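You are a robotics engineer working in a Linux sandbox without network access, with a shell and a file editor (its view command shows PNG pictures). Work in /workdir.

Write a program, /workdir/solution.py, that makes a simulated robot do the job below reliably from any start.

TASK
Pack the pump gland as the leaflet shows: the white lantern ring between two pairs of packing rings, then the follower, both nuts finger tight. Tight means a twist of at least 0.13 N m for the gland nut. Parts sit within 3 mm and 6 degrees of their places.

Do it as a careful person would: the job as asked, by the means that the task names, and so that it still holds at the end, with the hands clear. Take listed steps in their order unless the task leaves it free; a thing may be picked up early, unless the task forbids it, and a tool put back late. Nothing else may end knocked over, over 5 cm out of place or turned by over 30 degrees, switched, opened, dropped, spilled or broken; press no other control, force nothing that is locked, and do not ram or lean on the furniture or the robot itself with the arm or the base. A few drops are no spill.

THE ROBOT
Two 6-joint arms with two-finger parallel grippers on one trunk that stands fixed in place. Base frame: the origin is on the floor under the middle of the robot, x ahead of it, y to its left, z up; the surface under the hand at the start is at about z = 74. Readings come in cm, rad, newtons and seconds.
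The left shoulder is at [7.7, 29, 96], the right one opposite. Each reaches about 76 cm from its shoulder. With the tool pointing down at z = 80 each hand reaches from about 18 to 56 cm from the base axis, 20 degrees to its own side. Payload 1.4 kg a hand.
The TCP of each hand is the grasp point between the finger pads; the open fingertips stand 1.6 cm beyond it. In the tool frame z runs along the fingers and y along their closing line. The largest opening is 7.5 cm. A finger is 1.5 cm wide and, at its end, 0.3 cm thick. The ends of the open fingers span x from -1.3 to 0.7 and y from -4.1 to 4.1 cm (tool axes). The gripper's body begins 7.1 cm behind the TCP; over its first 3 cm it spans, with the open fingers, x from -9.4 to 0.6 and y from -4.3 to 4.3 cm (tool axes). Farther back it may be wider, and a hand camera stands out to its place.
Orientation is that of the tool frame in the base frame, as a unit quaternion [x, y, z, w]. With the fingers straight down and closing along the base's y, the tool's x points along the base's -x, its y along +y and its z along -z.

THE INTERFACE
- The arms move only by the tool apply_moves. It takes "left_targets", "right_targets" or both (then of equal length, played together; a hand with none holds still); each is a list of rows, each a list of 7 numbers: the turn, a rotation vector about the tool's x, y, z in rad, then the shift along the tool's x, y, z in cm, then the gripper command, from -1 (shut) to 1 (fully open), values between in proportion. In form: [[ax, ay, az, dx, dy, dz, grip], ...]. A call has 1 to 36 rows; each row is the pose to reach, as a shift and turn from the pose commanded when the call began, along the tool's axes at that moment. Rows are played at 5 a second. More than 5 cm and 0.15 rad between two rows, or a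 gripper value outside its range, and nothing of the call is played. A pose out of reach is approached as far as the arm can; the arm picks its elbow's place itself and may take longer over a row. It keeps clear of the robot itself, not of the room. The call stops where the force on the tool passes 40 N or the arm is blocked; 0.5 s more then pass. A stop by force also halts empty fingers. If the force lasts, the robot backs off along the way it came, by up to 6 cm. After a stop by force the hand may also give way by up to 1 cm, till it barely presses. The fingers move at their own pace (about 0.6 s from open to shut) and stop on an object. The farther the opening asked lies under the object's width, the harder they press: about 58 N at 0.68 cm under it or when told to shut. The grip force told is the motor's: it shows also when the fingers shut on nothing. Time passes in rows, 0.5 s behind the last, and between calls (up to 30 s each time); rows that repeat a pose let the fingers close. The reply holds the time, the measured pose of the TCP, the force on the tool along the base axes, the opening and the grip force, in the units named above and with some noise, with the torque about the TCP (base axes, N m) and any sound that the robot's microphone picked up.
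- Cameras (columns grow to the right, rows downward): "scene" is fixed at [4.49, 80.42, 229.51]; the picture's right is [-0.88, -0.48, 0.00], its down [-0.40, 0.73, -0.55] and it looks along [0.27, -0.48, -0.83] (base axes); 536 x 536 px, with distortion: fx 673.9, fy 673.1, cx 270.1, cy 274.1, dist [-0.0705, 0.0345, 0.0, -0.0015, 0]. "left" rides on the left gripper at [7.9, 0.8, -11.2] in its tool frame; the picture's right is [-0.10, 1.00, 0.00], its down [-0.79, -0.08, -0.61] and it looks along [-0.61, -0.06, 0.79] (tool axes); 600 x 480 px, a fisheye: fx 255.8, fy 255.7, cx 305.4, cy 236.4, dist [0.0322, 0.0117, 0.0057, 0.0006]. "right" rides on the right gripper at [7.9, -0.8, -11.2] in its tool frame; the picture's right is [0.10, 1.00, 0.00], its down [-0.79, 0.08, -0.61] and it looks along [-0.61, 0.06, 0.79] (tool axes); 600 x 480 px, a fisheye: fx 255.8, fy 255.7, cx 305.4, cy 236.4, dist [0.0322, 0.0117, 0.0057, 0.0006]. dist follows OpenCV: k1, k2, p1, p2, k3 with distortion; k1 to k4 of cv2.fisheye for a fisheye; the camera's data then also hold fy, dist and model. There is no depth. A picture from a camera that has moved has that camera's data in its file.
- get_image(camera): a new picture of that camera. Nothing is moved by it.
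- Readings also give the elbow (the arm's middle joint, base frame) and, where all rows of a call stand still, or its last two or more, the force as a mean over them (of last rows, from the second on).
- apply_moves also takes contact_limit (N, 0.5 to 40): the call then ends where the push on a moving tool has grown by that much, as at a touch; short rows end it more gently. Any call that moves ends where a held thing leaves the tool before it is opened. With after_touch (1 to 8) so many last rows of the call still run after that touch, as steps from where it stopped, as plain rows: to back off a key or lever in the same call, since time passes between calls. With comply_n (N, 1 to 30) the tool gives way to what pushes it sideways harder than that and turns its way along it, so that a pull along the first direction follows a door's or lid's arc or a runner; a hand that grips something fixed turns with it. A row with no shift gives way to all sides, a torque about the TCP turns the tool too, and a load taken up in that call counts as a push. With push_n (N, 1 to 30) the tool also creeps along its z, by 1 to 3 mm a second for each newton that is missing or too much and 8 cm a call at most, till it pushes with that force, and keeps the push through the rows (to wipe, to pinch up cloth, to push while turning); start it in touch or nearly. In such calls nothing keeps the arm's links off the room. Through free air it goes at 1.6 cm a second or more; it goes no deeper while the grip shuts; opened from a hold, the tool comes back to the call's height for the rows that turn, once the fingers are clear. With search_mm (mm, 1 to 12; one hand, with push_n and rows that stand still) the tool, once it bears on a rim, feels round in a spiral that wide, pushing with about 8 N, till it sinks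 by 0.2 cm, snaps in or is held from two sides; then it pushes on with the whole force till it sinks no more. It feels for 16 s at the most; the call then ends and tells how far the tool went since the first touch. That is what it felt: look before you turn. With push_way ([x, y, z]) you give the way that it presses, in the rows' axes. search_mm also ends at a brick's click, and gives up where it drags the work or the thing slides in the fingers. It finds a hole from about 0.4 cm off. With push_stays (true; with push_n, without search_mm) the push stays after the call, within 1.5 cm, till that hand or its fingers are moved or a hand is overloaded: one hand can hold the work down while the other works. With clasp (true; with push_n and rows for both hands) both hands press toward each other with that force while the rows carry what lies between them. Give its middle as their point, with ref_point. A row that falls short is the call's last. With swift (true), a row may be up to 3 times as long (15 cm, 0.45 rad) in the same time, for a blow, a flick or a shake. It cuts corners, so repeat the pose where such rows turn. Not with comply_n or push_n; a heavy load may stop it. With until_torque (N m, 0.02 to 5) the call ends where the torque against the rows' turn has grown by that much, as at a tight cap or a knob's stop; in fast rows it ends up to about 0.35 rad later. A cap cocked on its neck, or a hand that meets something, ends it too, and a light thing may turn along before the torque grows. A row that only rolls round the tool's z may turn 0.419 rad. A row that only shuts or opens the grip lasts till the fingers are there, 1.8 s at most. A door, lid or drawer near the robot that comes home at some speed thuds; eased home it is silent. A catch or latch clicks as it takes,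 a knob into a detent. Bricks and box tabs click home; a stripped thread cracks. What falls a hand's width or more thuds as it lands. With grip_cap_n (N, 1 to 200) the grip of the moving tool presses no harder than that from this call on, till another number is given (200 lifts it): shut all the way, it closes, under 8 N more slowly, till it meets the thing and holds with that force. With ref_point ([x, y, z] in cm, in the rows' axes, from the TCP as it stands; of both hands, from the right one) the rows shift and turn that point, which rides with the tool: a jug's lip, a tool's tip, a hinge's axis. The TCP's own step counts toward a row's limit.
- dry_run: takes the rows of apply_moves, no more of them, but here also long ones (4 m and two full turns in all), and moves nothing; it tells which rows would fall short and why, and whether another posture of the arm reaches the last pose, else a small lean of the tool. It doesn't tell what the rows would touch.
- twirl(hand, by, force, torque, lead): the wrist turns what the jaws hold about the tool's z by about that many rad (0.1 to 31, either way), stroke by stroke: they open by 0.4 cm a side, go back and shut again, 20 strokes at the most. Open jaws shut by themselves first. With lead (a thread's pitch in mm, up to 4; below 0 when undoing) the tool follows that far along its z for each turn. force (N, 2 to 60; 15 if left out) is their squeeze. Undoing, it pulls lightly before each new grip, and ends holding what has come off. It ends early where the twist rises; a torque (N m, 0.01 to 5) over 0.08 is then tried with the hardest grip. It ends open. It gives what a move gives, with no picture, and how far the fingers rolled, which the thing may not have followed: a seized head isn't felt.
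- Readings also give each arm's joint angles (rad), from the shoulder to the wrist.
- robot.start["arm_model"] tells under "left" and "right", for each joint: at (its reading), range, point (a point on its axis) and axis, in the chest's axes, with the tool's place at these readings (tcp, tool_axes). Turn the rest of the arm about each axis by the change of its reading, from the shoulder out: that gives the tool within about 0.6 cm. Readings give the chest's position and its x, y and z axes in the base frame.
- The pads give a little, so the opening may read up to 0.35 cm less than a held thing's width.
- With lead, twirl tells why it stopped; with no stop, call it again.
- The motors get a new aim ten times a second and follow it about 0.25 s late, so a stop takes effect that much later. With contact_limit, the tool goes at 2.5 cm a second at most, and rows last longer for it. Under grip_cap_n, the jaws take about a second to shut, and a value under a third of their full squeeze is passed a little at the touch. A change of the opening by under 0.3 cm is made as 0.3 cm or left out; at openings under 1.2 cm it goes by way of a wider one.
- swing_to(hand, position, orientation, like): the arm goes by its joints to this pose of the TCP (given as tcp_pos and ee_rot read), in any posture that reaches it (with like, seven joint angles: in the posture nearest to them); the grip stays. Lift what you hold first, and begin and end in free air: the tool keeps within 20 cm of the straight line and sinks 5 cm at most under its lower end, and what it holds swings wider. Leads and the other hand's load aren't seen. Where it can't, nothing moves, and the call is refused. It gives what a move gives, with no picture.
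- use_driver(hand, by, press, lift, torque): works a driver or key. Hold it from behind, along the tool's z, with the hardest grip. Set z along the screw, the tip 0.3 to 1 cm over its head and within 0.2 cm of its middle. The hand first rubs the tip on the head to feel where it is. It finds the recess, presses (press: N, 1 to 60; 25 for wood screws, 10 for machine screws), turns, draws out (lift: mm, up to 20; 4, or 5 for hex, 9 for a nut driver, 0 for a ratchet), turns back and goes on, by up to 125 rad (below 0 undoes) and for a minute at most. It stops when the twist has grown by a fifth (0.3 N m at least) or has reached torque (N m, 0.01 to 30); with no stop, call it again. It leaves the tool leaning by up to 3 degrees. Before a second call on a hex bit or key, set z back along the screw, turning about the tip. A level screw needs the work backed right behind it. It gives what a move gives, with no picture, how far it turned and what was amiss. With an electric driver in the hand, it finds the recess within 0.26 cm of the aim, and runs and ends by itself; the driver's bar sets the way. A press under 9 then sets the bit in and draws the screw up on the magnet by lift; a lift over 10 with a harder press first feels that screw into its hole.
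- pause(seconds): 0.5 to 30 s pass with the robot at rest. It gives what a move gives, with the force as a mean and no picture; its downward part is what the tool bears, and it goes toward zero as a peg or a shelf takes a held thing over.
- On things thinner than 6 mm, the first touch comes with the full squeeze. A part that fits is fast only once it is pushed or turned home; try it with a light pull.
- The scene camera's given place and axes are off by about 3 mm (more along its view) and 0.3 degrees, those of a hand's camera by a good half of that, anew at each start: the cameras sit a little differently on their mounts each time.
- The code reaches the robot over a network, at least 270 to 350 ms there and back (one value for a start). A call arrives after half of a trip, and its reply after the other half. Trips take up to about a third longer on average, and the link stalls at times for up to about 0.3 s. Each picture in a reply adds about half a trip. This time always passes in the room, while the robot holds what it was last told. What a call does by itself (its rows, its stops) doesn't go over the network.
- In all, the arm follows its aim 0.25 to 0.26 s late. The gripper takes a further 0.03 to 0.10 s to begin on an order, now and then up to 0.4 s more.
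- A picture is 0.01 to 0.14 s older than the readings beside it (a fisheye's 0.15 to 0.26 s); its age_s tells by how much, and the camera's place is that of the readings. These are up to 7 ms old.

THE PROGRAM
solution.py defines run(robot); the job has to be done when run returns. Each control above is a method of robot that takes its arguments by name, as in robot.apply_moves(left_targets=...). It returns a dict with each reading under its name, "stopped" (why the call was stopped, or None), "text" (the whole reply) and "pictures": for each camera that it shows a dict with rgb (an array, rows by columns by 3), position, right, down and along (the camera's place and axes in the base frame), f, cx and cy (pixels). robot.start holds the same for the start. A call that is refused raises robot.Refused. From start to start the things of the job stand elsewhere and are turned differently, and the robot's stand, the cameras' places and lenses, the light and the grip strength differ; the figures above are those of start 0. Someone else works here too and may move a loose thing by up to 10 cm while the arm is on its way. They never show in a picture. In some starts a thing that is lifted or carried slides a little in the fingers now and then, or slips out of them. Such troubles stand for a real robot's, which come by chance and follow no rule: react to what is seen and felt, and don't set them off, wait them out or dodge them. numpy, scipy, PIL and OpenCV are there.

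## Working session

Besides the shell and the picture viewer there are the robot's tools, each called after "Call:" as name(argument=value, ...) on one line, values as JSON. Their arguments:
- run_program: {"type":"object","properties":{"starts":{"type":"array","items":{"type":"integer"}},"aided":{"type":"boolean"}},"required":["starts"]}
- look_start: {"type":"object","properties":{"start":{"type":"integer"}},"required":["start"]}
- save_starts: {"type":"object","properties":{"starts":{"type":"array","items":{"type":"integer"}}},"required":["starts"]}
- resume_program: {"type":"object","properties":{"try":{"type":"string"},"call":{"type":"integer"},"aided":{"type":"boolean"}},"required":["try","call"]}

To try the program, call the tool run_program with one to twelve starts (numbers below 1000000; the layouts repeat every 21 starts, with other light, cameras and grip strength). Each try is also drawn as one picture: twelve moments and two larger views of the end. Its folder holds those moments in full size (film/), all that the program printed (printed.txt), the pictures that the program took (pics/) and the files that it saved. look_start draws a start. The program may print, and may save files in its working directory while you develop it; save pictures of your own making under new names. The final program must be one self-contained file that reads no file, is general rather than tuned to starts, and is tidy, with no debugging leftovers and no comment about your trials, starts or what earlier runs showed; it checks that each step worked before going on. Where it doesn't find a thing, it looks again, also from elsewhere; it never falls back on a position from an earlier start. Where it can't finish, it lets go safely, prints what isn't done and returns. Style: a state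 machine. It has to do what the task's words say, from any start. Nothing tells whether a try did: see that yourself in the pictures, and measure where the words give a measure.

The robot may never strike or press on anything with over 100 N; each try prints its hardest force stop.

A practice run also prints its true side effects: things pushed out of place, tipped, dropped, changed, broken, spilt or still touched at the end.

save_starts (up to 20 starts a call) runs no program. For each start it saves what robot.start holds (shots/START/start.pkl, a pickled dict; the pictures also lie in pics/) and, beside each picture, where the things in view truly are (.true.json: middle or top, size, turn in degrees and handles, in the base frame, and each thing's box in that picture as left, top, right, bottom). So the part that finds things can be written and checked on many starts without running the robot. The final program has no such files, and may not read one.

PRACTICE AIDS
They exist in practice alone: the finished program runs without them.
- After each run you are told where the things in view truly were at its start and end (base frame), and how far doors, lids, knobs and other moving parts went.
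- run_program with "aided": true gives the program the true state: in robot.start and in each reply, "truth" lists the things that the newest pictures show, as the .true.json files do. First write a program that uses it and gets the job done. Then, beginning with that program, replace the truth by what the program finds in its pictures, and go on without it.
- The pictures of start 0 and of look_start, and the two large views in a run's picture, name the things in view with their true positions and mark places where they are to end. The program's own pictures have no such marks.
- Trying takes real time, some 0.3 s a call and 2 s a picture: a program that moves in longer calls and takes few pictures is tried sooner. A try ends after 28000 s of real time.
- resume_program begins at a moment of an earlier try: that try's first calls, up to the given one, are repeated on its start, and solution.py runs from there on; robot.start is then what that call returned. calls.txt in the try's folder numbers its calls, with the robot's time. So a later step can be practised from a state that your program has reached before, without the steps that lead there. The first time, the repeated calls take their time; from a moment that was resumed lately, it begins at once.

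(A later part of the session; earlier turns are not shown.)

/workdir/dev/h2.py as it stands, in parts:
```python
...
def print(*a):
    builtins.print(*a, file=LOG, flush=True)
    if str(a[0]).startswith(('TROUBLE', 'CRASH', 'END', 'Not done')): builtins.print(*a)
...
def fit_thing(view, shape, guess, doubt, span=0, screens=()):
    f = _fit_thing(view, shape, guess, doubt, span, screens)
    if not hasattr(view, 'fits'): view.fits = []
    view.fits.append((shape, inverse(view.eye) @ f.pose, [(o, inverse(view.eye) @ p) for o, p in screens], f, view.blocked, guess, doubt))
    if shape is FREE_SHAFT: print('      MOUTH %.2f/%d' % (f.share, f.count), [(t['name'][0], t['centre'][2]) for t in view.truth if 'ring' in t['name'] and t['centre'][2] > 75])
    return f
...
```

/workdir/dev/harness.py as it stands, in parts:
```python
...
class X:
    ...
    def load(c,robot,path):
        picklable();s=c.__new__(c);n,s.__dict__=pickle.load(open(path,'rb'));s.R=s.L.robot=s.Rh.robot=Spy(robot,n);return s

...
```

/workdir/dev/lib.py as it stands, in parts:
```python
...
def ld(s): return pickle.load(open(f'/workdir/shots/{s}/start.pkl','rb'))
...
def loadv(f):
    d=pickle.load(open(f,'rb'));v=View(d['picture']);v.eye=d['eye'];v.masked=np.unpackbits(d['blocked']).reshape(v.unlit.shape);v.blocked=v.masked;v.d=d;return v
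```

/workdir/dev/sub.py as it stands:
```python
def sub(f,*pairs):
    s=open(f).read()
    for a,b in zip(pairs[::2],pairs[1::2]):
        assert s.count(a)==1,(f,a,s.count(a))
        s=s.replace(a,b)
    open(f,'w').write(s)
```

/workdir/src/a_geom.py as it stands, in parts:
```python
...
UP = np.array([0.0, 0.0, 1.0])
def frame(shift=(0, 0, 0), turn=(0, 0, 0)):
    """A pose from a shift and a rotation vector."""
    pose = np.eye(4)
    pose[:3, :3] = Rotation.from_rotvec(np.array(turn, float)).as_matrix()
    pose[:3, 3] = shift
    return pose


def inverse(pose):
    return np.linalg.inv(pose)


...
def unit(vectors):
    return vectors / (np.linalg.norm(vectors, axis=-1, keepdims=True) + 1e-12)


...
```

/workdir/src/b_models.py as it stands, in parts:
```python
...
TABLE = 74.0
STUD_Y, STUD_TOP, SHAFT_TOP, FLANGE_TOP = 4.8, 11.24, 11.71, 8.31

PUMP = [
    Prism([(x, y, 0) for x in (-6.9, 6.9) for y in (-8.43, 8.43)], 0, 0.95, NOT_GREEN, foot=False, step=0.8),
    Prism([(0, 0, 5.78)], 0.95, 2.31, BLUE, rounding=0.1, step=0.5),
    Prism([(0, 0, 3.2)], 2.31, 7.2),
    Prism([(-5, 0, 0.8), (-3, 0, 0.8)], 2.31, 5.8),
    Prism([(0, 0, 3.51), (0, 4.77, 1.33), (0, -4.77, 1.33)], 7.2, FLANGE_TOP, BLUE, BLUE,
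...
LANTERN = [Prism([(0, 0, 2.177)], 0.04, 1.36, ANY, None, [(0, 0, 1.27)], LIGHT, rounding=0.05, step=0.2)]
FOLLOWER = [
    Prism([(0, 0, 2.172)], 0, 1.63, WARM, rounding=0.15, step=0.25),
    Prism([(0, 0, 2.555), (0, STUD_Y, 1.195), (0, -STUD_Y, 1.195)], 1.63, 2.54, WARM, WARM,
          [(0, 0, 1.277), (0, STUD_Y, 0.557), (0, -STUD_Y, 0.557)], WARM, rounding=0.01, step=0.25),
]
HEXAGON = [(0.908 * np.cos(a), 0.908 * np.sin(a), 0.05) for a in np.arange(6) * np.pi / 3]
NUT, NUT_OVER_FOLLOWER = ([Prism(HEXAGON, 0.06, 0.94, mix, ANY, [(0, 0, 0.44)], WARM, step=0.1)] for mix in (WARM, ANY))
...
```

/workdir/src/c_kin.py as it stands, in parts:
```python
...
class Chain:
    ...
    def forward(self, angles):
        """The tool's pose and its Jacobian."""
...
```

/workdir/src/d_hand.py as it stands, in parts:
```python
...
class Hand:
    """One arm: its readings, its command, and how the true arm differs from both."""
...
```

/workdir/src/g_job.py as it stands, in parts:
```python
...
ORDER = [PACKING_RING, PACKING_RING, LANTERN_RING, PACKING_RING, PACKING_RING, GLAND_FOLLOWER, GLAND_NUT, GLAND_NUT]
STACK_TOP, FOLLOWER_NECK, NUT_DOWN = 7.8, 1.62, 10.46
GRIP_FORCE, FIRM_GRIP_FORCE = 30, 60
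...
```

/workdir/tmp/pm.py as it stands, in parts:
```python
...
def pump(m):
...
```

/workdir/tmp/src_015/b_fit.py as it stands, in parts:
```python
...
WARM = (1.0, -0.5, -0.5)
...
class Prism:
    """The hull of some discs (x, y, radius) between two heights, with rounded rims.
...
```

```bash
cd /workdir && python - <<'E'
exec(open('dev/sub.py').read())
sub('src/b_models.py','''FOLLOWER = [
    Prism([(0, 0, 2.172)], 0, 1.63, WARM, rounding=0.15, step=0.25),
    Prism([(0, 0, 2.555), (0, STUD_Y, 1.195), (0, -STUD_Y, 1.195)], 1.63, 2.54, WARM, WARM,
          [(0, 0, 1.277), (0, STUD_Y, 0.557), (0, -STUD_Y, 0.557)], WARM, rounding=0.01, step=0.25),
]
''','''

def follower(foot, step):
    return [Prism([(0, 0, 2.172)], foot, foot + FOLLOWER_NECK, WARM, rounding=0.15, step=step),
            Prism([(0, 0, 2.555), (0, STUD_Y, 1.195), (0, -STUD_Y, 1.195)], foot + FOLLOWER_NECK, foot + 2.54, WARM, WARM,
                  [(0, 0, 1.277), (0, STUD_Y, 0.557), (0, -STUD_Y, 0.557)], WARM, rounding=0.01, step=step)]


FOLLOWER, PUMP_WITH_FOLLOWER = follower(0, 0.25), PUMP + follower(STACK_TOP, 0.4)
''','STUD_Y, STUD_TOP, SHAFT_TOP, FLANGE_TOP = 4.8, 11.24, 11.71, 8.31\n','STUD_Y, STUD_TOP, SHAFT_TOP, FLANGE_TOP = 4.8, 11.24, 11.71, 8.31\nSTACK_TOP, FOLLOWER_NECK = 7.8, 1.63\n')
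sub('src/g_job.py','STACK_TOP, FOLLOWER_NECK, NUT_DOWN = 7.8, 1.62, 10.46','NUT_DOWN = 10.48                           # the height of a nut\'s foot just over the follower')
E
cat > tmp/anch.py <<'E'
exec(open('dev/lib.py').read())
import collections
G=collections.defaultdict(list)
for f in sorted(glob.glob('runs/02[03]_*/v_*.pkl')):
    d=pickle.load(open(f,'rb'));n=d['extra']['done']
    if n<6 or d['state'] not in('align','start_nut','grip_nut','reach_nut'): continue
    v=loadv(f);P=d['fits'][0];pump=d['extra']['pump']
    # eye before anchoring
    S=ld(1) if 'S' not in globals() else S
    class R: start=S
    if 'H' not in globals(): H={k:Hand(R,k) for k in('left','right')}
    v.eye=H[d['extra']['hand']].chain.forward(d['extra']['angles'])[0]@d['extra']['mount']
    T=[t for t in d['truth'] if 'nut' in t['name'] and t['centre'][2]>80]
    scr=[(NUT,pump@frame(np.array(t['centre'])-(54,-10,74.5))) for t in T]
    out=[]
    for shape,s in((PUMP,scr+[(FOLLOWER,pump@frame(STACK_TOP*UP))]),(PUMP_WITH_FOLLOWER,scr)):
        fit=fit_thing(v,shape,pump,P[5],9,s); C=inverse(v.eye)@fit.pose
        e=np.full(3,np.nan)
        N=[x for x in d['fits'] if x[0] and 'NUT' in x[0][0]]
        if d['state']=='align' and N:
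            foot=(inverse(C)@N[-1][1])[:3,3]; t=min(T,key=lambda t:np.linalg.norm(np.array(t['centre'])-(54,-10,74.5)-foot))
            way=unit(inverse(C)[:3,:3]@N[-1][1][:3,3]*(1,1,0)); e=foot-(np.array(t['centre'])-(54,-10,74.5)); e=np.array([e@way,np.cross(way,e)[2],e[2]])
        out+=[fit.share,fit.count,*e]
    G[f.split('/')[1],d['state']=='align'].append(out)
for k,a in G.items():
    a=np.array(a);print(k,len(a),'pump share %.2f min %.2f n%d'%(a[:,0].mean(),a[:,0].min(),a[:,1].mean()),*([a[:,2:5].mean(0),a[:,2:5].std(0)] if k[1] else []),'| both %.2f min %.2f n%d'%(a[:,5].mean(),a[:,5].min(),a[:,6].mean()),*([a[:,7:].mean(0),a[:,7:].std(0)] if k[1] else []))
E
python tmp/anch.py
```

```text
('020_start24', True) 8 pump share 0.78 min 0.72 n155 [-0.06  0.03 -0.03] [0.04 0.02 0.04] | both 0.70 min 0.60 n265 [-0.06  0.04  0.01] [0.04 0.02 0.03]
('020_start24', False) 42 pump share 0.76 min 0.21 n165 | both 0.67 min 0.19 n267
('020_start31', True) 7 pump share 0.78 min 0.69 n142 [-0.09  0.05 -0.04] [0.04 0.03 0.05] | both 0.68 min 0.62 n245 [-0.07  0.06 -0.  ] [0.05 0.03 0.04]
('020_start31', False) 43 pump share 0.77 min 0.51 n162 | both 0.69 min 0.56 n258
('023_start36', True) 25 pump share 0.77 min 0.69 n131 [-0.15  0.02 -0.03] [0.13 0.04 0.04] | both 0.66 min 0.57 n236 [-0.16  0.02  0.01] [0.13 0.04 0.05]
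('023_start36', False) 51 pump share 0.76 min 0.68 n165 | both 0.67 min 0.27 n268
('023_start38', True) 11 pump share 0.68 min 0.63 n164 [-0.    0.03 -0.05] [0.12 0.04 0.03] | both 0.67 min 0.52 n264 [ 0.04  0.05 -0.03] [0.13 0.04 0.05]
('023_start38', False) 47 pump share 0.62 min 0.26 n153 | both 0.57 min 0.19 n251
('023_start48', True) 7 pump share 0.75 min 0.72 n165 [ 0.04  0.05 -0.03] [0.08 0.02 0.04] | both 0.72 min 0.62 n274 [ 0.06  0.06 -0.02] [0.07 0.01 0.03]
('023_start48', False) 43 pump share 0.73 min 0.57 n159 | both 0.67 min 0.54 n258
('023_start54', True) 6 pump share 0.69 min 0.59 n155 [ 0.02 -0.01 -0.03] [0.13 0.04 0.01] | both 0.65 min 0.57 n252 [ 0.03  0.02 -0.03] [0.11 0.05 0.02]
('023_start54', False) 42 pump share 0.68 min 0.27 n156 | both 0.63 min 0.23 n254
```

```bash
cd /workdir && cat > tmp/anch2.py <<'E'
exec(open('dev/lib.py').read())
import collections
for f in sorted(glob.glob('runs/02[03]_*/v_*.pkl')):
    d=pickle.load(open(f,'rb'));P=[x for x in d['fits'] if 'PUMP' in x[0]]
    if len(P)==2 and d['state']!='locate_pump' and (d['state'] not in('descend','grasp') or P[1][2]>.56):
        j=lambda x:(d['eye']@x[1])[:3,3]-d['extra']['pump'][:3,3]
        print(f[5:-4],d['state'],'%.2f/%d %.2f/%d'%(P[0][2],P[0][3],P[1][2],P[1][3]),'' if P[1][2]>.68 else j(P[1]).round(1))
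E
python tmp/anch2.py | awk '{printf "%s; ", $0} END{print ""}' | sed 's/_start/s/g; s/\/v_/#/g' | cut -c1-5000
```

```text
020s24#396 descend 0.55/242 0.58/245 [-0.1  0.  -0.6]; 020s24#512 start_nut 0.20/179 0.75/167 ; 020s27#013 descend 0.75/36 0.78/36 ; 020s31#163 approach 0.00/0 0.00/0 [ 0.  0. -0.]; 020s31#327 start_nut 0.53/216 0.69/219 ; 020s33#021 align 0.16/307 0.83/311 ; 020s33#073 approach 0.16/315 0.87/316 ; 020s33#077 descend 0.29/245 0.65/263 [-1.8  1.2 -2. ]; 020s33#079 recover 0.19/301 0.91/302 ; 020s33#082 approach 0.12/32 0.38/13 [-1.   0.6 -1. ]; 020s33#120 descend 0.88/40 0.93/40 ; 020s33#124 descend 0.78/40 0.80/40 ; 020s33#128 descend 0.75/40 0.78/40 ; 020s33#132 descend 0.88/40 0.93/40 ; 020s33#171 approach 0.00/0 0.00/0 [-0.  0.  0.]; 020s33#193 recover 0.00/0 0.00/0 [-0.  0. -0.]; 020s33#217 recover 0.15/320 0.19/322 [4.  3.9 0. ]; 020s33#267 approach 0.00/0 0.00/0 [0. 0. 0.]; 023s26#016 approach 0.00/0 0.00/0 [0. 0. 0.]; 023s26#047 approach 0.00/5 0.00/5 [-0.  0.  0.]; 023s26#216 descend 0.45/60 0.59/59 [-0.1  0.1  0. ]; 023s34#116 approach 0.93/28 0.93/28 ; 023s34#119 descend 0.75/32 0.84/32 ; 023s34#121 descend 0.78/36 0.81/36 ; 023s34#123 descend 0.74/34 0.76/34 ; 023s34#125 grasp 0.82/34 0.82/34 ; 023s36#042 approach 0.00/6 0.00/6 [ 0. -0.  0.]; 023s36#071 descend 0.48/309 0.57/316 [ 1.6 -3.   0.3]; 023s36#413 descend 0.54/209 0.56/208 [-0.1  0.  -0.3]; 023s38#037 approach 0.00/0 0.00/0 [-0.  0.  0.]; 023s38#093 approach 0.00/7 0.00/7 [-0. -0.  0.]; 023s38#098 descend 0.49/49 0.64/50 [ 0.4 -0.3  0.2]; 023s38#102 descend 0.55/51 0.59/51 [ 0.4  0.1 -0. ]; 023s38#172 approach 0.00/0 0.00/0 [-0. -0.  0.]; 023s38#226 start_nut 0.46/225 0.65/227 [-0.8 -0.6  0.2]; 023s38#228 start_nut 0.39/224 0.61/229 [-0.9 -0.7  0.3]; 023s38#322 start_nut 0.54/168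 0.75/165 ; 023s38#430 grip_nut 0.54/106 0.55/106 [ 0.   0.2 -0.1]; 023s38#444 grip_nut 0.44/120 0.50/120 [-0.4 -0.1 -0.2]; 023s38#446 grip_nut 0.28/136 0.46/115 [ 1.  -0.3  0. ]; 023s38#450 reach_nut 0.29/111 0.47/114 [ 0.7 -0.6  0.1]; 023s38#454 reach_nut 0.33/103 0.44/105 [ 0.7 -0.7  0.2]; 023s38#458 reach_nut 0.40/103 0.50/106 [ 0.7 -0.5  0.2]; 023s48#045 approach 0.00/7 0.00/7 [ 0. -0. -0.]; 023s54#020 recover 0.64/33 0.74/34 ; 023s54#026 descend 0.50/304 0.65/306 [-0.4  0.6  0.4]; 023s54#035 align 0.17/306 0.88/312 ; 023s54#061 descend 0.51/99 0.63/98 [-0.4  0.8  0.4]; 023s54#103 set_down 0.48/265 0.48/262 [-0.1  0.2  0.4]; 023s54#173 approach 0.00/2 0.00/2 [-0.  0.  0.]; 023s54#249 grasp 0.85/20 0.90/22 ; 023s54#302 seat_follower 0.54/198 0.50/199 [ 0.  -0.  -0.2]; 023s54#307 approach 0.52/147 0.51/147 [ 1.8 -0.6 -0.6]; 023s54#416 start_nut 0.28/155 0.80/150 ; 
```

```bash
cd /workdir && cat > dev/twist.py <<'E'
import re,glob,sys,pickle,numpy as np
from scipy.spatial.transform import Rotation
for f in sorted(glob.glob('/workdir/runs/%s/dev.txt'%sys.argv[1])):
    log={e[0]:e[3] for e in pickle.load(open(f.replace('dev.txt','log.pkl'),'rb'))}
    st=None;out=[]
    for l in open(f):
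        m=re.match(r'== (\w+) done (\d)',l)
        if m:
            if m.group(1)=='tighten_nut': out.append('|')
            if m.group(1)=='leave_nut': out.append('L\n    ')
            if m.group(1)=='choose' and int(m.group(2))==7: out.append('\n    ')
            st=m.group(1)
        m=re.match(r'   #(\d+) t\d+ (\w)',l)
        if m and st in('run_nut_down','tighten_nut'):
            r=log[int(m.group(1))];h={'r':'right','l':'left'}[m.group(2)]
            arm=Rotation.from_quat(r[h+'_ee_rot']).apply([.85,0,1.5])/100
            T=r[h+'_wrist_torque'][2];T2=T-np.cross(arm,r[h+'_force'])[2]
            out.append(('%d/%d' if len(sys.argv)>2 else '%.0s%d')%(100*T,100*T2)+('r' if st[0]=='r' else ''))
    print(f.split('/')[-2],' '.join(out))
E
python dev/twist.py '023_start[345][68 4]' b
```

```text
023_start34 
023_start36 12/15r 10/13r 11/14r 8/11r 8/11r 8/11r 9/12r 12/15r 11/14r 6/9r 7/10r 8/11r 7/10r 
     9/10r 6/7r 8/9r 10/10r 7/8r 7/8r 9/10r 9/10r 10/11r 11/12r 10/11r 9/10r 7/8r 8/9r | 8/9 10/11 13/14 13/14 14/15 15/15 22/23 28/29 32/32 44/44 L
     | 19/23 13/16 14/17 15/18 19/22 19/21 23/24 21/22 28/29 28/29 28/29 32/33 39/40 L
     | 80/81 L
    
023_start38 8/13r 11/15r 9/14r 8/14r 10/16r 11/17r 10/15r 12/18r 13/19r 13/18r 
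     9/10r 12/13r 11/12r 12/13r 6/7r 9/10r 8/9r 10/11r 8/9r 9/10r 7/8r 10/11r 8/9r 6/7r | 10/11 13/14 13/14 13/14 14/14 15/15 13/13 17/17 14/13 14/14 13/13 12/12 13/13 18/18 10/11 12/13 7/8 | 11/12 14/15 20/21 21/22 32/33 39/39 L
    
023_start48 9/12r 12/15r 6/9r 9/12r 11/14r 8/11r 8/11r 10/13r 15/18r 6/9r 9/12r 8/11r 
     14/15r 10/11r 11/12r 11/12r 8/9r 8/9r 10/11r 10/11r 4/5r 6/7r 10/11r 7/8r 13/14r 10/11r 9/9r | 6/8 17/18 10/11 13/14 13/14 13/14 11/12 12/12 15/15 16/15 18/18 22/22 24/24 36/36 L
     | 10/14 11/14 19/22 15/18 17/19 16/18 18/20 23/24 18/18 18/18 23/24 24/25 20/21 24/26 19/21 24/26 23/26 25/28 | 24/28 27/31 31/34 28/32 35/37 L
     | 65/66 L
    
023_start54 11/14r 7/10r 10/13r 12/15r 8/11r 10/14r 12/15r 11/15r 12/15r 15/18r 8/11r 9/12r 
     13/14r 11/12r 11/12r 11/12r 8/9r 9/10r 12/13r 10/11r 12/13r 16/17r 10/11r 4/5r 11/12r 10/11r | 9/10 13/14 11/12 13/14 17/18 10/11 12/12 11/11 14/14 16/16 20/20 21/21 26/26 38/39 L
     | 10/13 9/13 17/20 16/18 16/19 16/18 18/19 24/25 25/26 23/23 25/25 26/27 23/24 28/30 23/25 25/27 23/25 26/29 | 13/17 11/14 13/17 15/18 11/14 15/17 14/15 16/16 14/14 48/48 L
     | 66/67 L
    
```

```bash
cd /workdir && wc -l src/*.py dev/h2.py && cat src/g_job.py
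```

```text
  106 src/a_geom.py
  223 src/b_fit.py
  149 src/b_models.py
   65 src/c_kin.py
  213 src/d_hand.py
   91 src/e_see.py
  141 src/f_plan.py
  522 src/g_job.py
  121 dev/h2.py
 1631 total


# --------------------------------------------------------- the state machine

ORDER = [PACKING_RING, PACKING_RING, LANTERN_RING, PACKING_RING, PACKING_RING, GLAND_FOLLOWER, GLAND_NUT, GLAND_NUT]
NUT_DOWN = 10.48                           # the height of a nut's foot just over the follower
GRIP_FORCE, FIRM_GRIP_FORCE = 30, 60
TIGHT = 0.26                               # N m over the arm's own friction
TIGHTENING_STEP = np.radians(7)
EASY_BEND = 0.7
ON_STUD = [0.03, 0.03, 0.15, 0.005, 0.005, 0.25]     # how well the pose of a nut on its stud is known
MOST_TROUBLES = 25
MOST_TURNS = 12 * 2 * np.pi
PITCH = 0.15

# Places to look from: hand, x, y, z, heading and lean in degrees.
LOOKOUTS = [("right", 42, -20, 97, 15, 20), ("left", 42, 10, 97, -15, 20),
            ("right", 30, -28, 97, 0, 5), ("left", 30, 10, 97, -15, 5),
            ("right", 52, -30, 95, 35, 25), ("left", 52, 12, 95, -40, 25),
            ("right", 44, -42, 97, -15, 20), ("left", 44, 32, 97, 10, 20)]


@dataclass
class Nut:
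    """A nut that has been put on a stud."""
    plan: Plan
    pose: np.ndarray
    drag: float = 0.0      # the twist that the arm reads while the nut still runs free
    turned: float = 0.0    # since the hand came to it


class Job:
    """Each state is a method that does one step, checks it, and gives the next state."""

    def __init__(self, robot):
        self.hands = [Hand(robot, "right"), Hand(robot, "left")]
        self.bench = Bench()
        self.done = self.troubles = self.setbacks = self.lookouts = 0
        self.plan = self.held = None
        self.nuts, self.to_tighten, self.rounds = {}, [-1, 1], 0

    @property
    def hand(self):
        return self.hands[0]

    @property
    def all_on(self):
        return self.done == len(ORDER)

    @property
    def kind(self):
        return GLAND_NUT if self.all_on else ORDER[self.done]

    @property
    def side(self):
        """Which stud is in work."""
        return self.to_tighten[0] if self.all_on else 1 if self.done < len(ORDER) - 1 else -1

    @property
    def nut(self):
        return self.nuts.get(self.side)

    @property
    def seat(self):
        """Where the part in work goes on: the top of the shaft or of a stud."""
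        return self.bench.pump @ frame((0, STUD_Y * self.side, STUD_TOP) if self.kind is GLAND_NUT else SHAFT_TOP * UP)

    # Moving and looking.

    def use(self, hand):
        """Makes a hand the working one, with the other out of its way."""
        if hand is not self.hand:
            self.park(self.hand)
            self.hands.reverse()

    def park(self, hand):
        side = np.sign(hand.shoulder[1])
        self.travel(hand, hand_pose((27, 40 * side, 101), 0.35 * side, 0.1))

    def rise(self, hand):
        """Straight up to the travel height."""
        start, bend = hand.pose, min(EASY_BEND, hand.angles[ELBOW])
        lift = (raised(start) - start)[:3, 3]
        if lift[2] > 1.5:
            hand.follow([hand.chain.solve(shifted(start, share * lift), hand.angles, bend)[0] for share in (0.2, 0.5, 1)])

    def travel(self, hand, goal, opening=None):
        """Up, and across to the goal with the fingers at an opening."""
        self.rise(hand)
        hand.wanted = opening or hand.wanted
        solve, path = partial(hand.chain.solve, bend=EASY_BEND), []
        end = solve(raised(goal))[0]
        if np.linalg.norm((goal - hand.pose)[:2, 3]) > 8:
            hand.expect(end)
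        for angles in np.linspace(hand.angles, end, 5)[1:]:
            path.append(solve(raised(hand.chain.forward(angles)[0]), angles)[0])
        hand.follow(path + [solve(goal, end)[0]])

    def look(self, doubt=0.006, span=9):
        """A picture from the working hand; the pump in it tells where that hand truly is."""
        hand, pump = self.hand, self.bench.pump
        view = hand.picture()
        screens = self.bench.fitted + [(part.kind.shape, part.pose) for part in self.bench.parts]
        screens += [(NUT, nut.pose) for nut in self.nuts.values()]
        if self.held is not None:
            screens.append((self.kind.shape, hand.pose @ self.held))
        for doubt, span, enough in ((doubt, span, 0.55), (0.03, 40, 0.68)):
            fit = fit_thing(view, PUMP, pump, hand.doubt_about(pump, doubt), span, screens)
            if fit.share > enough and fit.count > 40:
                hand.believe(pump @ inverse(fit.pose) @ hand.pose)
                view.eye, view.anchored = hand.pose @ hand.mount, True
                break
        return view

    def see_part(self, view, guess, doubt, span=6):
        """The pose of the part in work, near a guess; it looks wider if it isn't right there."""
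        if self.kind is not PACKING_RING:
            view.blocked = view.unlit
        shape = NUT_OVER_FOLLOWER if self.kind is GLAND_NUT and guess[2, 3] > TABLE + FLANGE_TOP else self.kind.shape
        screens = [(PUMP, self.bench.pump)]
        fit = fit_thing(view, shape, guess, doubt, span, screens)
        if fit.share < 0.62:
            wider = fit_thing(view, shape, guess, doubt * 9 if np.ndim(doubt) == 2 else np.multiply(doubt, 3), 17, screens)
            fit = wider if wider.share > fit.share + 0.1 else fit
        if fit.share < (0.5 if fit.count < 150 else 0.4) or fit.count < 30:
            raise Trouble(f"the {self.kind.name} isn't where it should be")
        return fit.pose

    @property
    def holding(self):
        return self.held is not None and 0.8 < self.hand.opening / self.kind.width < 1.25

    def see_held(self):
        """The pose of the part in the fingers, in which it may have slid."""
        if not self.holding:
            raise Trouble(f"the {self.kind.name} has left the fingers")
        view = self.look()
        axes = np.kron(np.eye(2), self.held[:3, :3].T) * [0.12, 0.04, 0.12, 0.02, 0.05, 0.02]
        pose = self.see_part(view, self.hand.pose @ self.held, axes @ axes.T)
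        self.held = inverse(self.hand.pose) @ pose
        return pose

    def tool_for(self, foot, heading=None):
        """The tool's pose that has the held part upright with its foot at a point; with no heading, over its seat."""
        tool = hand_pose((0, 0, 0), self.plan.seat_heading if heading is None else heading, self.plan.lean)
        part = tool @ self.held
        turn = np.cross(part[:3, 2], UP)
        if self.kind is GLAND_FOLLOWER and heading is None:
            turn[2] = wrap(yaw_of(self.bench.pump) - yaw_of(part), np.pi)
        tool = frame(turn=turn) @ tool
        return shifted(tool, foot - (tool @ self.held)[:3, 3])

    def on_axis(self, height):
        """The point at a height over the bench on the shaft's or the stud's axis."""
        return self.seat[:3, 3] * (1, 1, 0) + (TABLE + height) * UP

    def lower_to(self, height):
        self.hand.move(self.tool_for(self.on_axis(height)), pace=0.2, free=False)

    def let_go(self):
        self.hand.open_to(min(FULL_OPENING, self.hand.opening + 1.5))
        self.held, self.hand.load = None, 0.0

    def next_part(self):
        self.done += 1
        self.lookouts = self.setbacks = 0
        self.bench.failed = []
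        return self.choose

    # States.

    def begin(self):
        for hand in self.hands:
            hand.calibrate(View(hand.robot.start["pictures"][hand.name]))
        self.park(self.hands[1])
        return self.locate_pump

    def go_to_lookout(self):
        name, x, y, z, heading, lean = LOOKOUTS[self.lookouts % len(LOOKOUTS)]
        self.lookouts += 1
        self.use(next(hand for hand in self.hands if hand.name == name))
        self.travel(self.hand, hand_pose((x, y, z), *np.radians([heading, lean])), FULL_OPENING)

    def locate_pump(self):
        sightings = {}
        while len(sightings) < 2:
            if self.lookouts >= 2 * len(LOOKOUTS):
                return self.give_up
            self.go_to_lookout()
            view = self.hand.picture()
            found = find_pump(view, self.hand)
            if found:
                sightings[self.hand] = view, self.hand.angles, *found
        first, second = (sighting[2] for sighting in sightings.values())
        self.bench.pump = first @ frame((inverse(first) @ second)[:3, 3] / 2,
                                        wrap(yaw_of(second) - yaw_of(first), np.pi) / 2 * UP)
        for hand, (view, angles, _, seen) in sightings.items():
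            seen = seen @ frame(turn=np.pi * UP * (seen[:3, 0] @ first[:3, 0] < 0))
            view.eye, view.anchored = self.bench.pump @ inverse(seen) @ view.eye, True
            hand.believe(view.eye @ inverse(hand.mount), angles)
            self.bench.take_stock(view)
        self.lookouts = 0
        return self.choose

    def search(self):
        if self.lookouts >= 2 * len(LOOKOUTS):
            return self.give_up
        self.go_to_lookout()
        self.bench.take_stock(self.look(0.012, 14))
        return self.choose

    def choose(self):
        if self.all_on:
            return self.reach_nut
        self.plan = self.bench.plan(self.hands, self.bench.all_of(self.kind), self.seat)
        return self.approach if self.plan else self.search

    def approach(self):
        plan = self.plan
        self.use(plan.hand)
        self.travel(self.hand, raised(grip_pose(self.kind, plan.part.pose[:3, 3], plan.heading, plan.lean)), plan.opening)
        found = self.bench.take_stock(self.look(0.012, 14))
        self.bench.forget(plan.part)
        same = [part for part in found if part.kind is self.kind and part.distance(plan.part) < 3]
        self.plan = self.bench.plan([self.hand], same, self.seat)
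        return self.descend if self.plan else self.choose

    def descend(self):
        hand, plan, part = self.hand, self.plan, self.plan.part
        heading = plan.heading - yaw_of(part.pose)

        def goal(rise=0.0):
            return grip_pose(self.kind, part.pose[:3, 3] + rise * UP, yaw_of(part.pose) + heading, plan.lean)

        self.travel(hand, raised(goal()), plan.opening)
        hand.move(goal(6), goal(3))
        part.pose = self.see_part(self.look(), part.pose, [0.6, 0.6, 0.25, 0.015, 0.015, 0.15], 12)
        hand.move(goal(0.35), pace=0.25)
        for _ in range(4):
            part.pose = self.see_part(self.look(), part.pose, [0.3, 0.3, 0.15, 0.01, 0.01, 0.1])
            error = goal()[:3, 3] - hand.pose[:3, 3]
            if np.linalg.norm(error[:2]) < 0.25 and -0.2 * min(self.kind.height, 1.5) < error[2] < 0.2:
                return self.grasp
            hand.home_in(hand.pose[:3, 3], error)
        raise Trouble(f"the fingers don't get round the {self.kind.name}")

    def grasp(self):
        hand, part = self.hand, self.plan.part
        self.bench.forget(part)
        turn = turn_in_grip(self.kind, self.plan.heading - yaw_of(part.pose))
        hand.open_to(0, grip_cap_n=GRIP_FORCE)
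        if not 0.9 < hand.opening / self.kind.width < 1.25:
            raise Trouble(f"the fingers missed the {self.kind.name}")
        self.held, hand.load = inverse(hand.pose) @ part.pose @ frame(turn=turn * UP), self.kind.weight
        self.held[1, 3] = 0
        pose = self.see_part(self.look(), hand.pose @ self.held, [0.15, 0.15, 0.1, 0.02, 0.02, 0.15])
        self.held = inverse(hand.pose) @ pose
        return self.set_down if self.plan.seat_heading is None else self.align

    def set_down(self):
        hand = self.hand
        for spot in self.bench.free_spots():
            tool = self.tool_for(spot, bearing(hand, spot))
            room = np.vstack([carry(tool, hand_points(FULL_OPENING))]
                             + [carry(tool @ self.held, prism.corners) for prism in self.kind.shape])
            if self.bench.gap(room) > 1.5 and strain(hand, tool) < 1:
                break
        self.travel(hand, shifted(tool, 4 * UP))
        self.look()
        hand.move(shifted(tool, UP), shifted(tool, -0.3 * UP), pace=0.3, free=False)
        self.bench.parts.append(Part(self.kind, frame(spot, yaw_of(tool @ self.held) * UP)))
        self.let_go()
        return self.choose

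    def align(self):
        """Brings the part just over the shaft or stud, where a dip will put it on."""
        hand, top = self.hand, self.seat[:3, 3]
        near, skew_limit = (0.08, 2.5) if self.kind is GLAND_FOLLOWER else (0.08 if self.kind is GLAND_NUT else 0.11, 5)
        self.travel(hand, self.tool_for(top + 2 * UP))
        for leeway in 0.02 * np.array([0, 0, 0, 1, 2, 3, 4, 5]):
            foot = self.see_held()[:3, 3]
            goal = self.tool_for(hand.dip_end(top, top[2] + 0.5))
            shift, turn = (goal @ self.held)[:3, 3] - foot, turn_of(goal @ inverse(hand.pose))
            aside = np.linalg.norm(hand.dip_end(foot, top[2]) - top)
            square = self.kind is not GLAND_FOLLOWER or abs(turn[2]) < 0.03
            if aside < 0.2 and foot[2] < top[2] - 0.1 or aside < near + leeway and shift[2] > -0.5 and square:
                return self.start_nut if self.kind is GLAND_NUT else self.thread_shaft
            if np.degrees(np.linalg.norm(turn[:2])) > skew_limit or aside > 0.8:
                hand.move(shifted(goal, 0.5 * UP), pace=0.3)
            else:
                hand.home_in(foot, shift, turn)
        raise Trouble(f"the {self.kind.name} can't be lined up")

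    def thread_shaft(self):
        foot = (self.hand.pose @ self.held)[:3, 3]
        self.hand.dip(foot, foot[2] - self.seat[2, 3] + 1.4)
        part = self.see_held()
        if part[2, 3] > self.seat[2, 3] - 0.35 or np.linalg.norm((part - self.seat)[:2, 3]) > 0.25:
            raise Trouble(f"the {self.kind.name} didn't go over the shaft")
        return self.thread_studs if self.kind is GLAND_FOLLOWER else self.drop_ring

    def drop_ring(self):
        self.lower_to(FLANGE_TOP + 0.7)
        self.look()
        if (self.hand.pose @ self.held)[2, 3] > TABLE + SHAFT_TOP - 1.2:
            raise Trouble(f"the {self.kind.name} sticks on the shaft")
        self.let_go()
        return self.check_ring

    def check_ring(self):
        view, pump = self.look(), self.bench.pump[:3, 3]
        way = pump - view.eye[:3, 3]
        fit = fit_thing(view, FREE_SHAFT, frame(pump, np.arctan2(way[1], way[0]) * UP), [0.04] * 3 + [0.002] * 3)
        if fit.share > 0.55:
            return self.next_part()
        self.setbacks += 1
        return self.tamp_ring if self.setbacks < 6 else self.give_up

    def tamp_ring(self):
        """Presses with both fingertips on a ring that hangs at the bore's mouth, and stirs it."""
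        hand, heading = self.hand, self.plan.seat_heading

        def tool(height, aside=(0, 0, 0)):
            return grip_pose(PACKING_RING, self.on_axis(height) + aside, heading, self.plan.lean)

        hand.move(tool(SHAFT_TOP - 0.7), pace=0.3)
        hand.open_to(3.3)
        stir = [tool(FLANGE_TOP - 0.3, 0.25 * level_way(heading + way)) for way in np.pi * np.array([0, 1, 0.5, 1.5])]
        hand.move(tool(FLANGE_TOP - 0.3), *stir, tool(FLANGE_TOP + 1.5), pace=0.2, free=False)
        hand.open_to(5.8)
        return self.check_ring

    def thread_studs(self):
        hand, touch = self.hand, STUD_TOP - FOLLOWER_NECK
        for twist in (0, 0.04, 0.06, 0.08):
            self.lower_to(touch + 0.5)
            foot = self.see_held()[:3, 3]
            turn = turn_of(self.tool_for(foot) @ inverse(hand.pose))[2]
            down = self.on_axis(touch - 1.2) - foot
            hand.nudge(foot, np.r_[0, 0, 0, 0, 0, turn], *[np.r_[down, 0, 0, turn + side * twist] for side in (0, 1, -1, 0)], free=False)
            if self.see_held()[2, 3] < TABLE + touch - 0.35:
                return self.seat_follower
        raise Trouble("the follower doesn't go over the studs")

    def seat_follower(self):
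        hand = self.hand
        for press in (0.8, 1.5, 2.2, 3.0):
            self.lower_to(STACK_TOP - press)
            foot = self.see_held()[:3, 3]
            if foot[2] < TABLE + STACK_TOP + 0.2:
                self.lower_to(foot[2] - TABLE)
                self.let_go()
                self.bench.fitted = [(FOLLOWER, self.bench.pump @ frame(STACK_TOP * UP))]
                return self.next_part()
            hand.nudge(foot, *[(0, 0, -0.5) + 0.3 * level_way(way) for way in np.pi * np.array([0, 1, 0.5, 1.5])], free=False)
        raise Trouble("the follower doesn't go down on the packing")

    def start_nut(self):
        """Sets the nut on the stud, turns it, and tries with a light pull whether it has caught."""
        hand, seat, first = self.hand, self.seat[:3, 3], self.plan.seat_heading
        self.nuts[self.side] = Nut(self.plan, frame(seat - 0.2 * UP, (first - STROKE) * UP))
        foot = (hand.pose @ self.held)[:3, 3]
        hand.dip(foot, foot[2] - seat[2] + 0.7)
        self.see_held()
        hand.move(*[self.tool_for(seat - 0.45 * UP, first - share * STROKE) for share in np.linspace(0.1, 1, 10)], free=False)
        hand.nudge(self.see_held()[:3, 3], 0.8 * UP, free=False)
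        foot = self.see_held()[:3, 3]
        if foot[2] > seat[2] + 0.1:
            raise Trouble("the nut hasn't caught the thread")
        hand.nudge(foot, -0.1 * UP, free=False)
        self.held = None
        return self.grip_nut

    def at_nut(self, heading, rise=0.0):
        return grip_pose(GLAND_NUT, self.nut.pose[:3, 3] + rise * UP, heading, self.plan.lean)

    def flats_heading(self):
        """The heading nearest to the start of a stroke at which the fingers meet two flats of the nut."""
        middle = self.plan.seat_heading - 0.3
        return middle + wrap(yaw_of(self.nut.pose) - middle, np.pi / 3)

    def swing(self, heading, **options):
        """Swings the hand about the nut on the stud."""
        way = heading - self.hand.heading
        shares = np.linspace(1, 0, 2 + int(abs(way) / 0.235))[1:]
        self.hand.move(*[self.at_nut(heading - share * way) for share in shares], **options)

    def note_nut(self, seen):
        self.nut.pose = frame((*self.seat[:2, 3], seen[2, 3]), yaw_of(seen) * UP)

    def reach_nut(self):
        """Brings the open fingers to the nut on a stud, if one is there."""
        self.plan, self.nut.turned = self.nut.plan, 0.0
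        self.use(self.plan.hand)
        self.travel(self.hand, self.at_nut(self.flats_heading(), 3), GLAND_NUT.openings[0])
        view = self.look()
        guesses = [self.nut.pose @ frame(rise * UP, yaw * UP) for rise in (0, 0.25) for yaw in np.radians([0, 20, 40])]
        fits = [fit_thing(view, NUT_OVER_FOLLOWER, guess, ON_STUD, 0, [(PUMP, self.bench.pump)]) for guess in guesses]
        fit = max(fits, key=lambda fit: fit.share)
        if fit.share < 0.5:
            if not self.all_on:
                del self.nuts[self.side]
            raise Trouble("no nut is seen on the stud")
        self.note_nut(fit.pose)
        self.hand.move(*[self.at_nut(self.flats_heading(), rise) for rise in (2, 0.2)], pace=0.25)
        return self.grip_nut

    def grip_nut(self):
        """Swings the open fingers back to the start of a stroke and shuts them on the nut."""
        hand, nut = self.hand, self.nut
        hand.wanted = GLAND_NUT.openings[0]
        self.swing(self.flats_heading())
        for _ in range(4):
            self.note_nut(self.see_part(self.look(), nut.pose, ON_STUD, 0))
            if not self.all_on and nut.pose[2, 3] < TABLE + NUT_DOWN:
                self.next_part()
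                return self.grip_nut if self.all_on else self.choose
            goal = self.at_nut(self.flats_heading())
            error = (goal - hand.pose)[:3, 3]
            if abs(self.flats_heading() - hand.heading) > 0.14:
                self.swing(self.flats_heading())
                continue
            if np.linalg.norm(error) > (0.15 if self.all_on else 0.3):
                hand.home_in(hand.pose[:3, 3], error)
            if np.linalg.norm(error) < 0.6:
                break
        hand.open_to(0, grip_cap_n=FIRM_GRIP_FORCE if self.all_on else GRIP_FORCE)
        if not 0.9 < hand.opening / GLAND_NUT.width < 1.25:
            raise Trouble("the fingers missed the nut on the stud")
        return self.tighten_nut if self.all_on else self.run_nut_down

    def turn_nut(self, heading):
        before = self.hand.heading
        self.swing(heading, free=False)
        turn = before - self.hand.heading
        self.nut.pose = frame(self.nut.pose[:3, 3] - PITCH * turn / (2 * np.pi) * UP, self.hand.heading * UP)
        self.nut.turned += turn

    def run_nut_down(self):
        """One stroke. Neither nut is tightened before both are down, or the follower would tilt."""
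        self.turn_nut(self.plan.seat_heading - STROKE)
        self.nut.drag += 0.4 * (self.hand.twist - self.nut.drag)
        return self.grip_nut if self.nut.turned < MOST_TURNS else self.give_up

    def tighten_nut(self):
        """One stroke in short steps, which ends where the twist has risen enough."""
        hand, nut = self.hand, self.nut
        for heading in np.arange(hand.heading, self.plan.seat_heading - STROKE, -TIGHTENING_STEP)[1:]:
            self.turn_nut(heading)
            if hand.twist - nut.drag > TIGHT:
                return self.leave_nut
        return self.grip_nut if nut.turned < MOST_TURNS else self.give_up

    def leave_nut(self):
        """A nut that still turned may have eased the other one, which is then tried again."""
        self.swing(self.hand.heading, free=False)
        self.hand.open_to(GLAND_NUT.openings[0])
        moved, side = self.nut.turned > 0.5, self.to_tighten.pop(0)
        self.rounds += 1
        if moved and not self.to_tighten and self.rounds < 5:
            self.to_tighten.append(-side)
        return self.reach_nut if self.to_tighten else self.withdraw

    def recover(self):
        hand = self.hand
        self.troubles += 1
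        self.setbacks += 1
        if self.troubles > MOST_TROUBLES:
            return self.give_up
        if self.holding:
            return self.align if self.setbacks % 3 and self.plan.seat_heading is not None else self.set_down
        over_seat = self.held is not None and np.linalg.norm((hand.pose @ self.held - self.seat)[:2, 3]) < 1.5
        self.held, hand.load = None, 0.0
        hand.wanted = max(hand.opening, self.kind.openings[1])
        if self.kind is GLAND_NUT and self.nut:
            hand.open_to(GLAND_NUT.openings[0])
            return self.reach_nut
        self.rise(hand)
        if self.bench.pump is None:
            return self.locate_pump
        if self.plan:
            self.bench.forget(self.plan.part)
            self.bench.failed.append(self.plan)
        self.bench.take_stock(self.look(0.012, 14))
        return self.count_rings if over_seat and self.kind in (PACKING_RING, LANTERN_RING) else self.choose

    def count_rings(self):
        """A ring that got away over the shaft has gone into the bore if the bench is one short."""
        self.bench.parts, self.lookouts = [], 0
        while len(self.bench.all_of(self.kind)) < ORDER[self.done:].count(self.kind):
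            if self.lookouts == len(LOOKOUTS):
                self.use(self.plan.hand)
                self.travel(self.hand, grip_pose(self.kind, self.on_axis(SHAFT_TOP + 1), self.plan.seat_heading, self.plan.lean))
                return self.check_ring
            self.go_to_lookout()
            self.bench.take_stock(self.look(0.012, 14))
        return self.choose

    def give_up(self):
        print("Not done:", ", ".join([kind.name for kind in ORDER[self.done:]] + ["tightening the nuts"]))
        if self.holding:
            with suppress(Trouble, self.hand.robot.Refused):
                self.set_down()
        with suppress(Trouble, self.hand.robot.Refused):
            self.let_go()
        return self.withdraw

    def withdraw(self):
        with suppress(Trouble, self.hand.robot.Refused):
            self.park(self.hand)
        return None


def run(robot):
    job = Job(robot)
    state = job.begin
    while state:
        try:
            state = state()
        except Exception as trouble:
            print(trouble)
            state = job.recover if job.troubles <= MOST_TROUBLES else None
```

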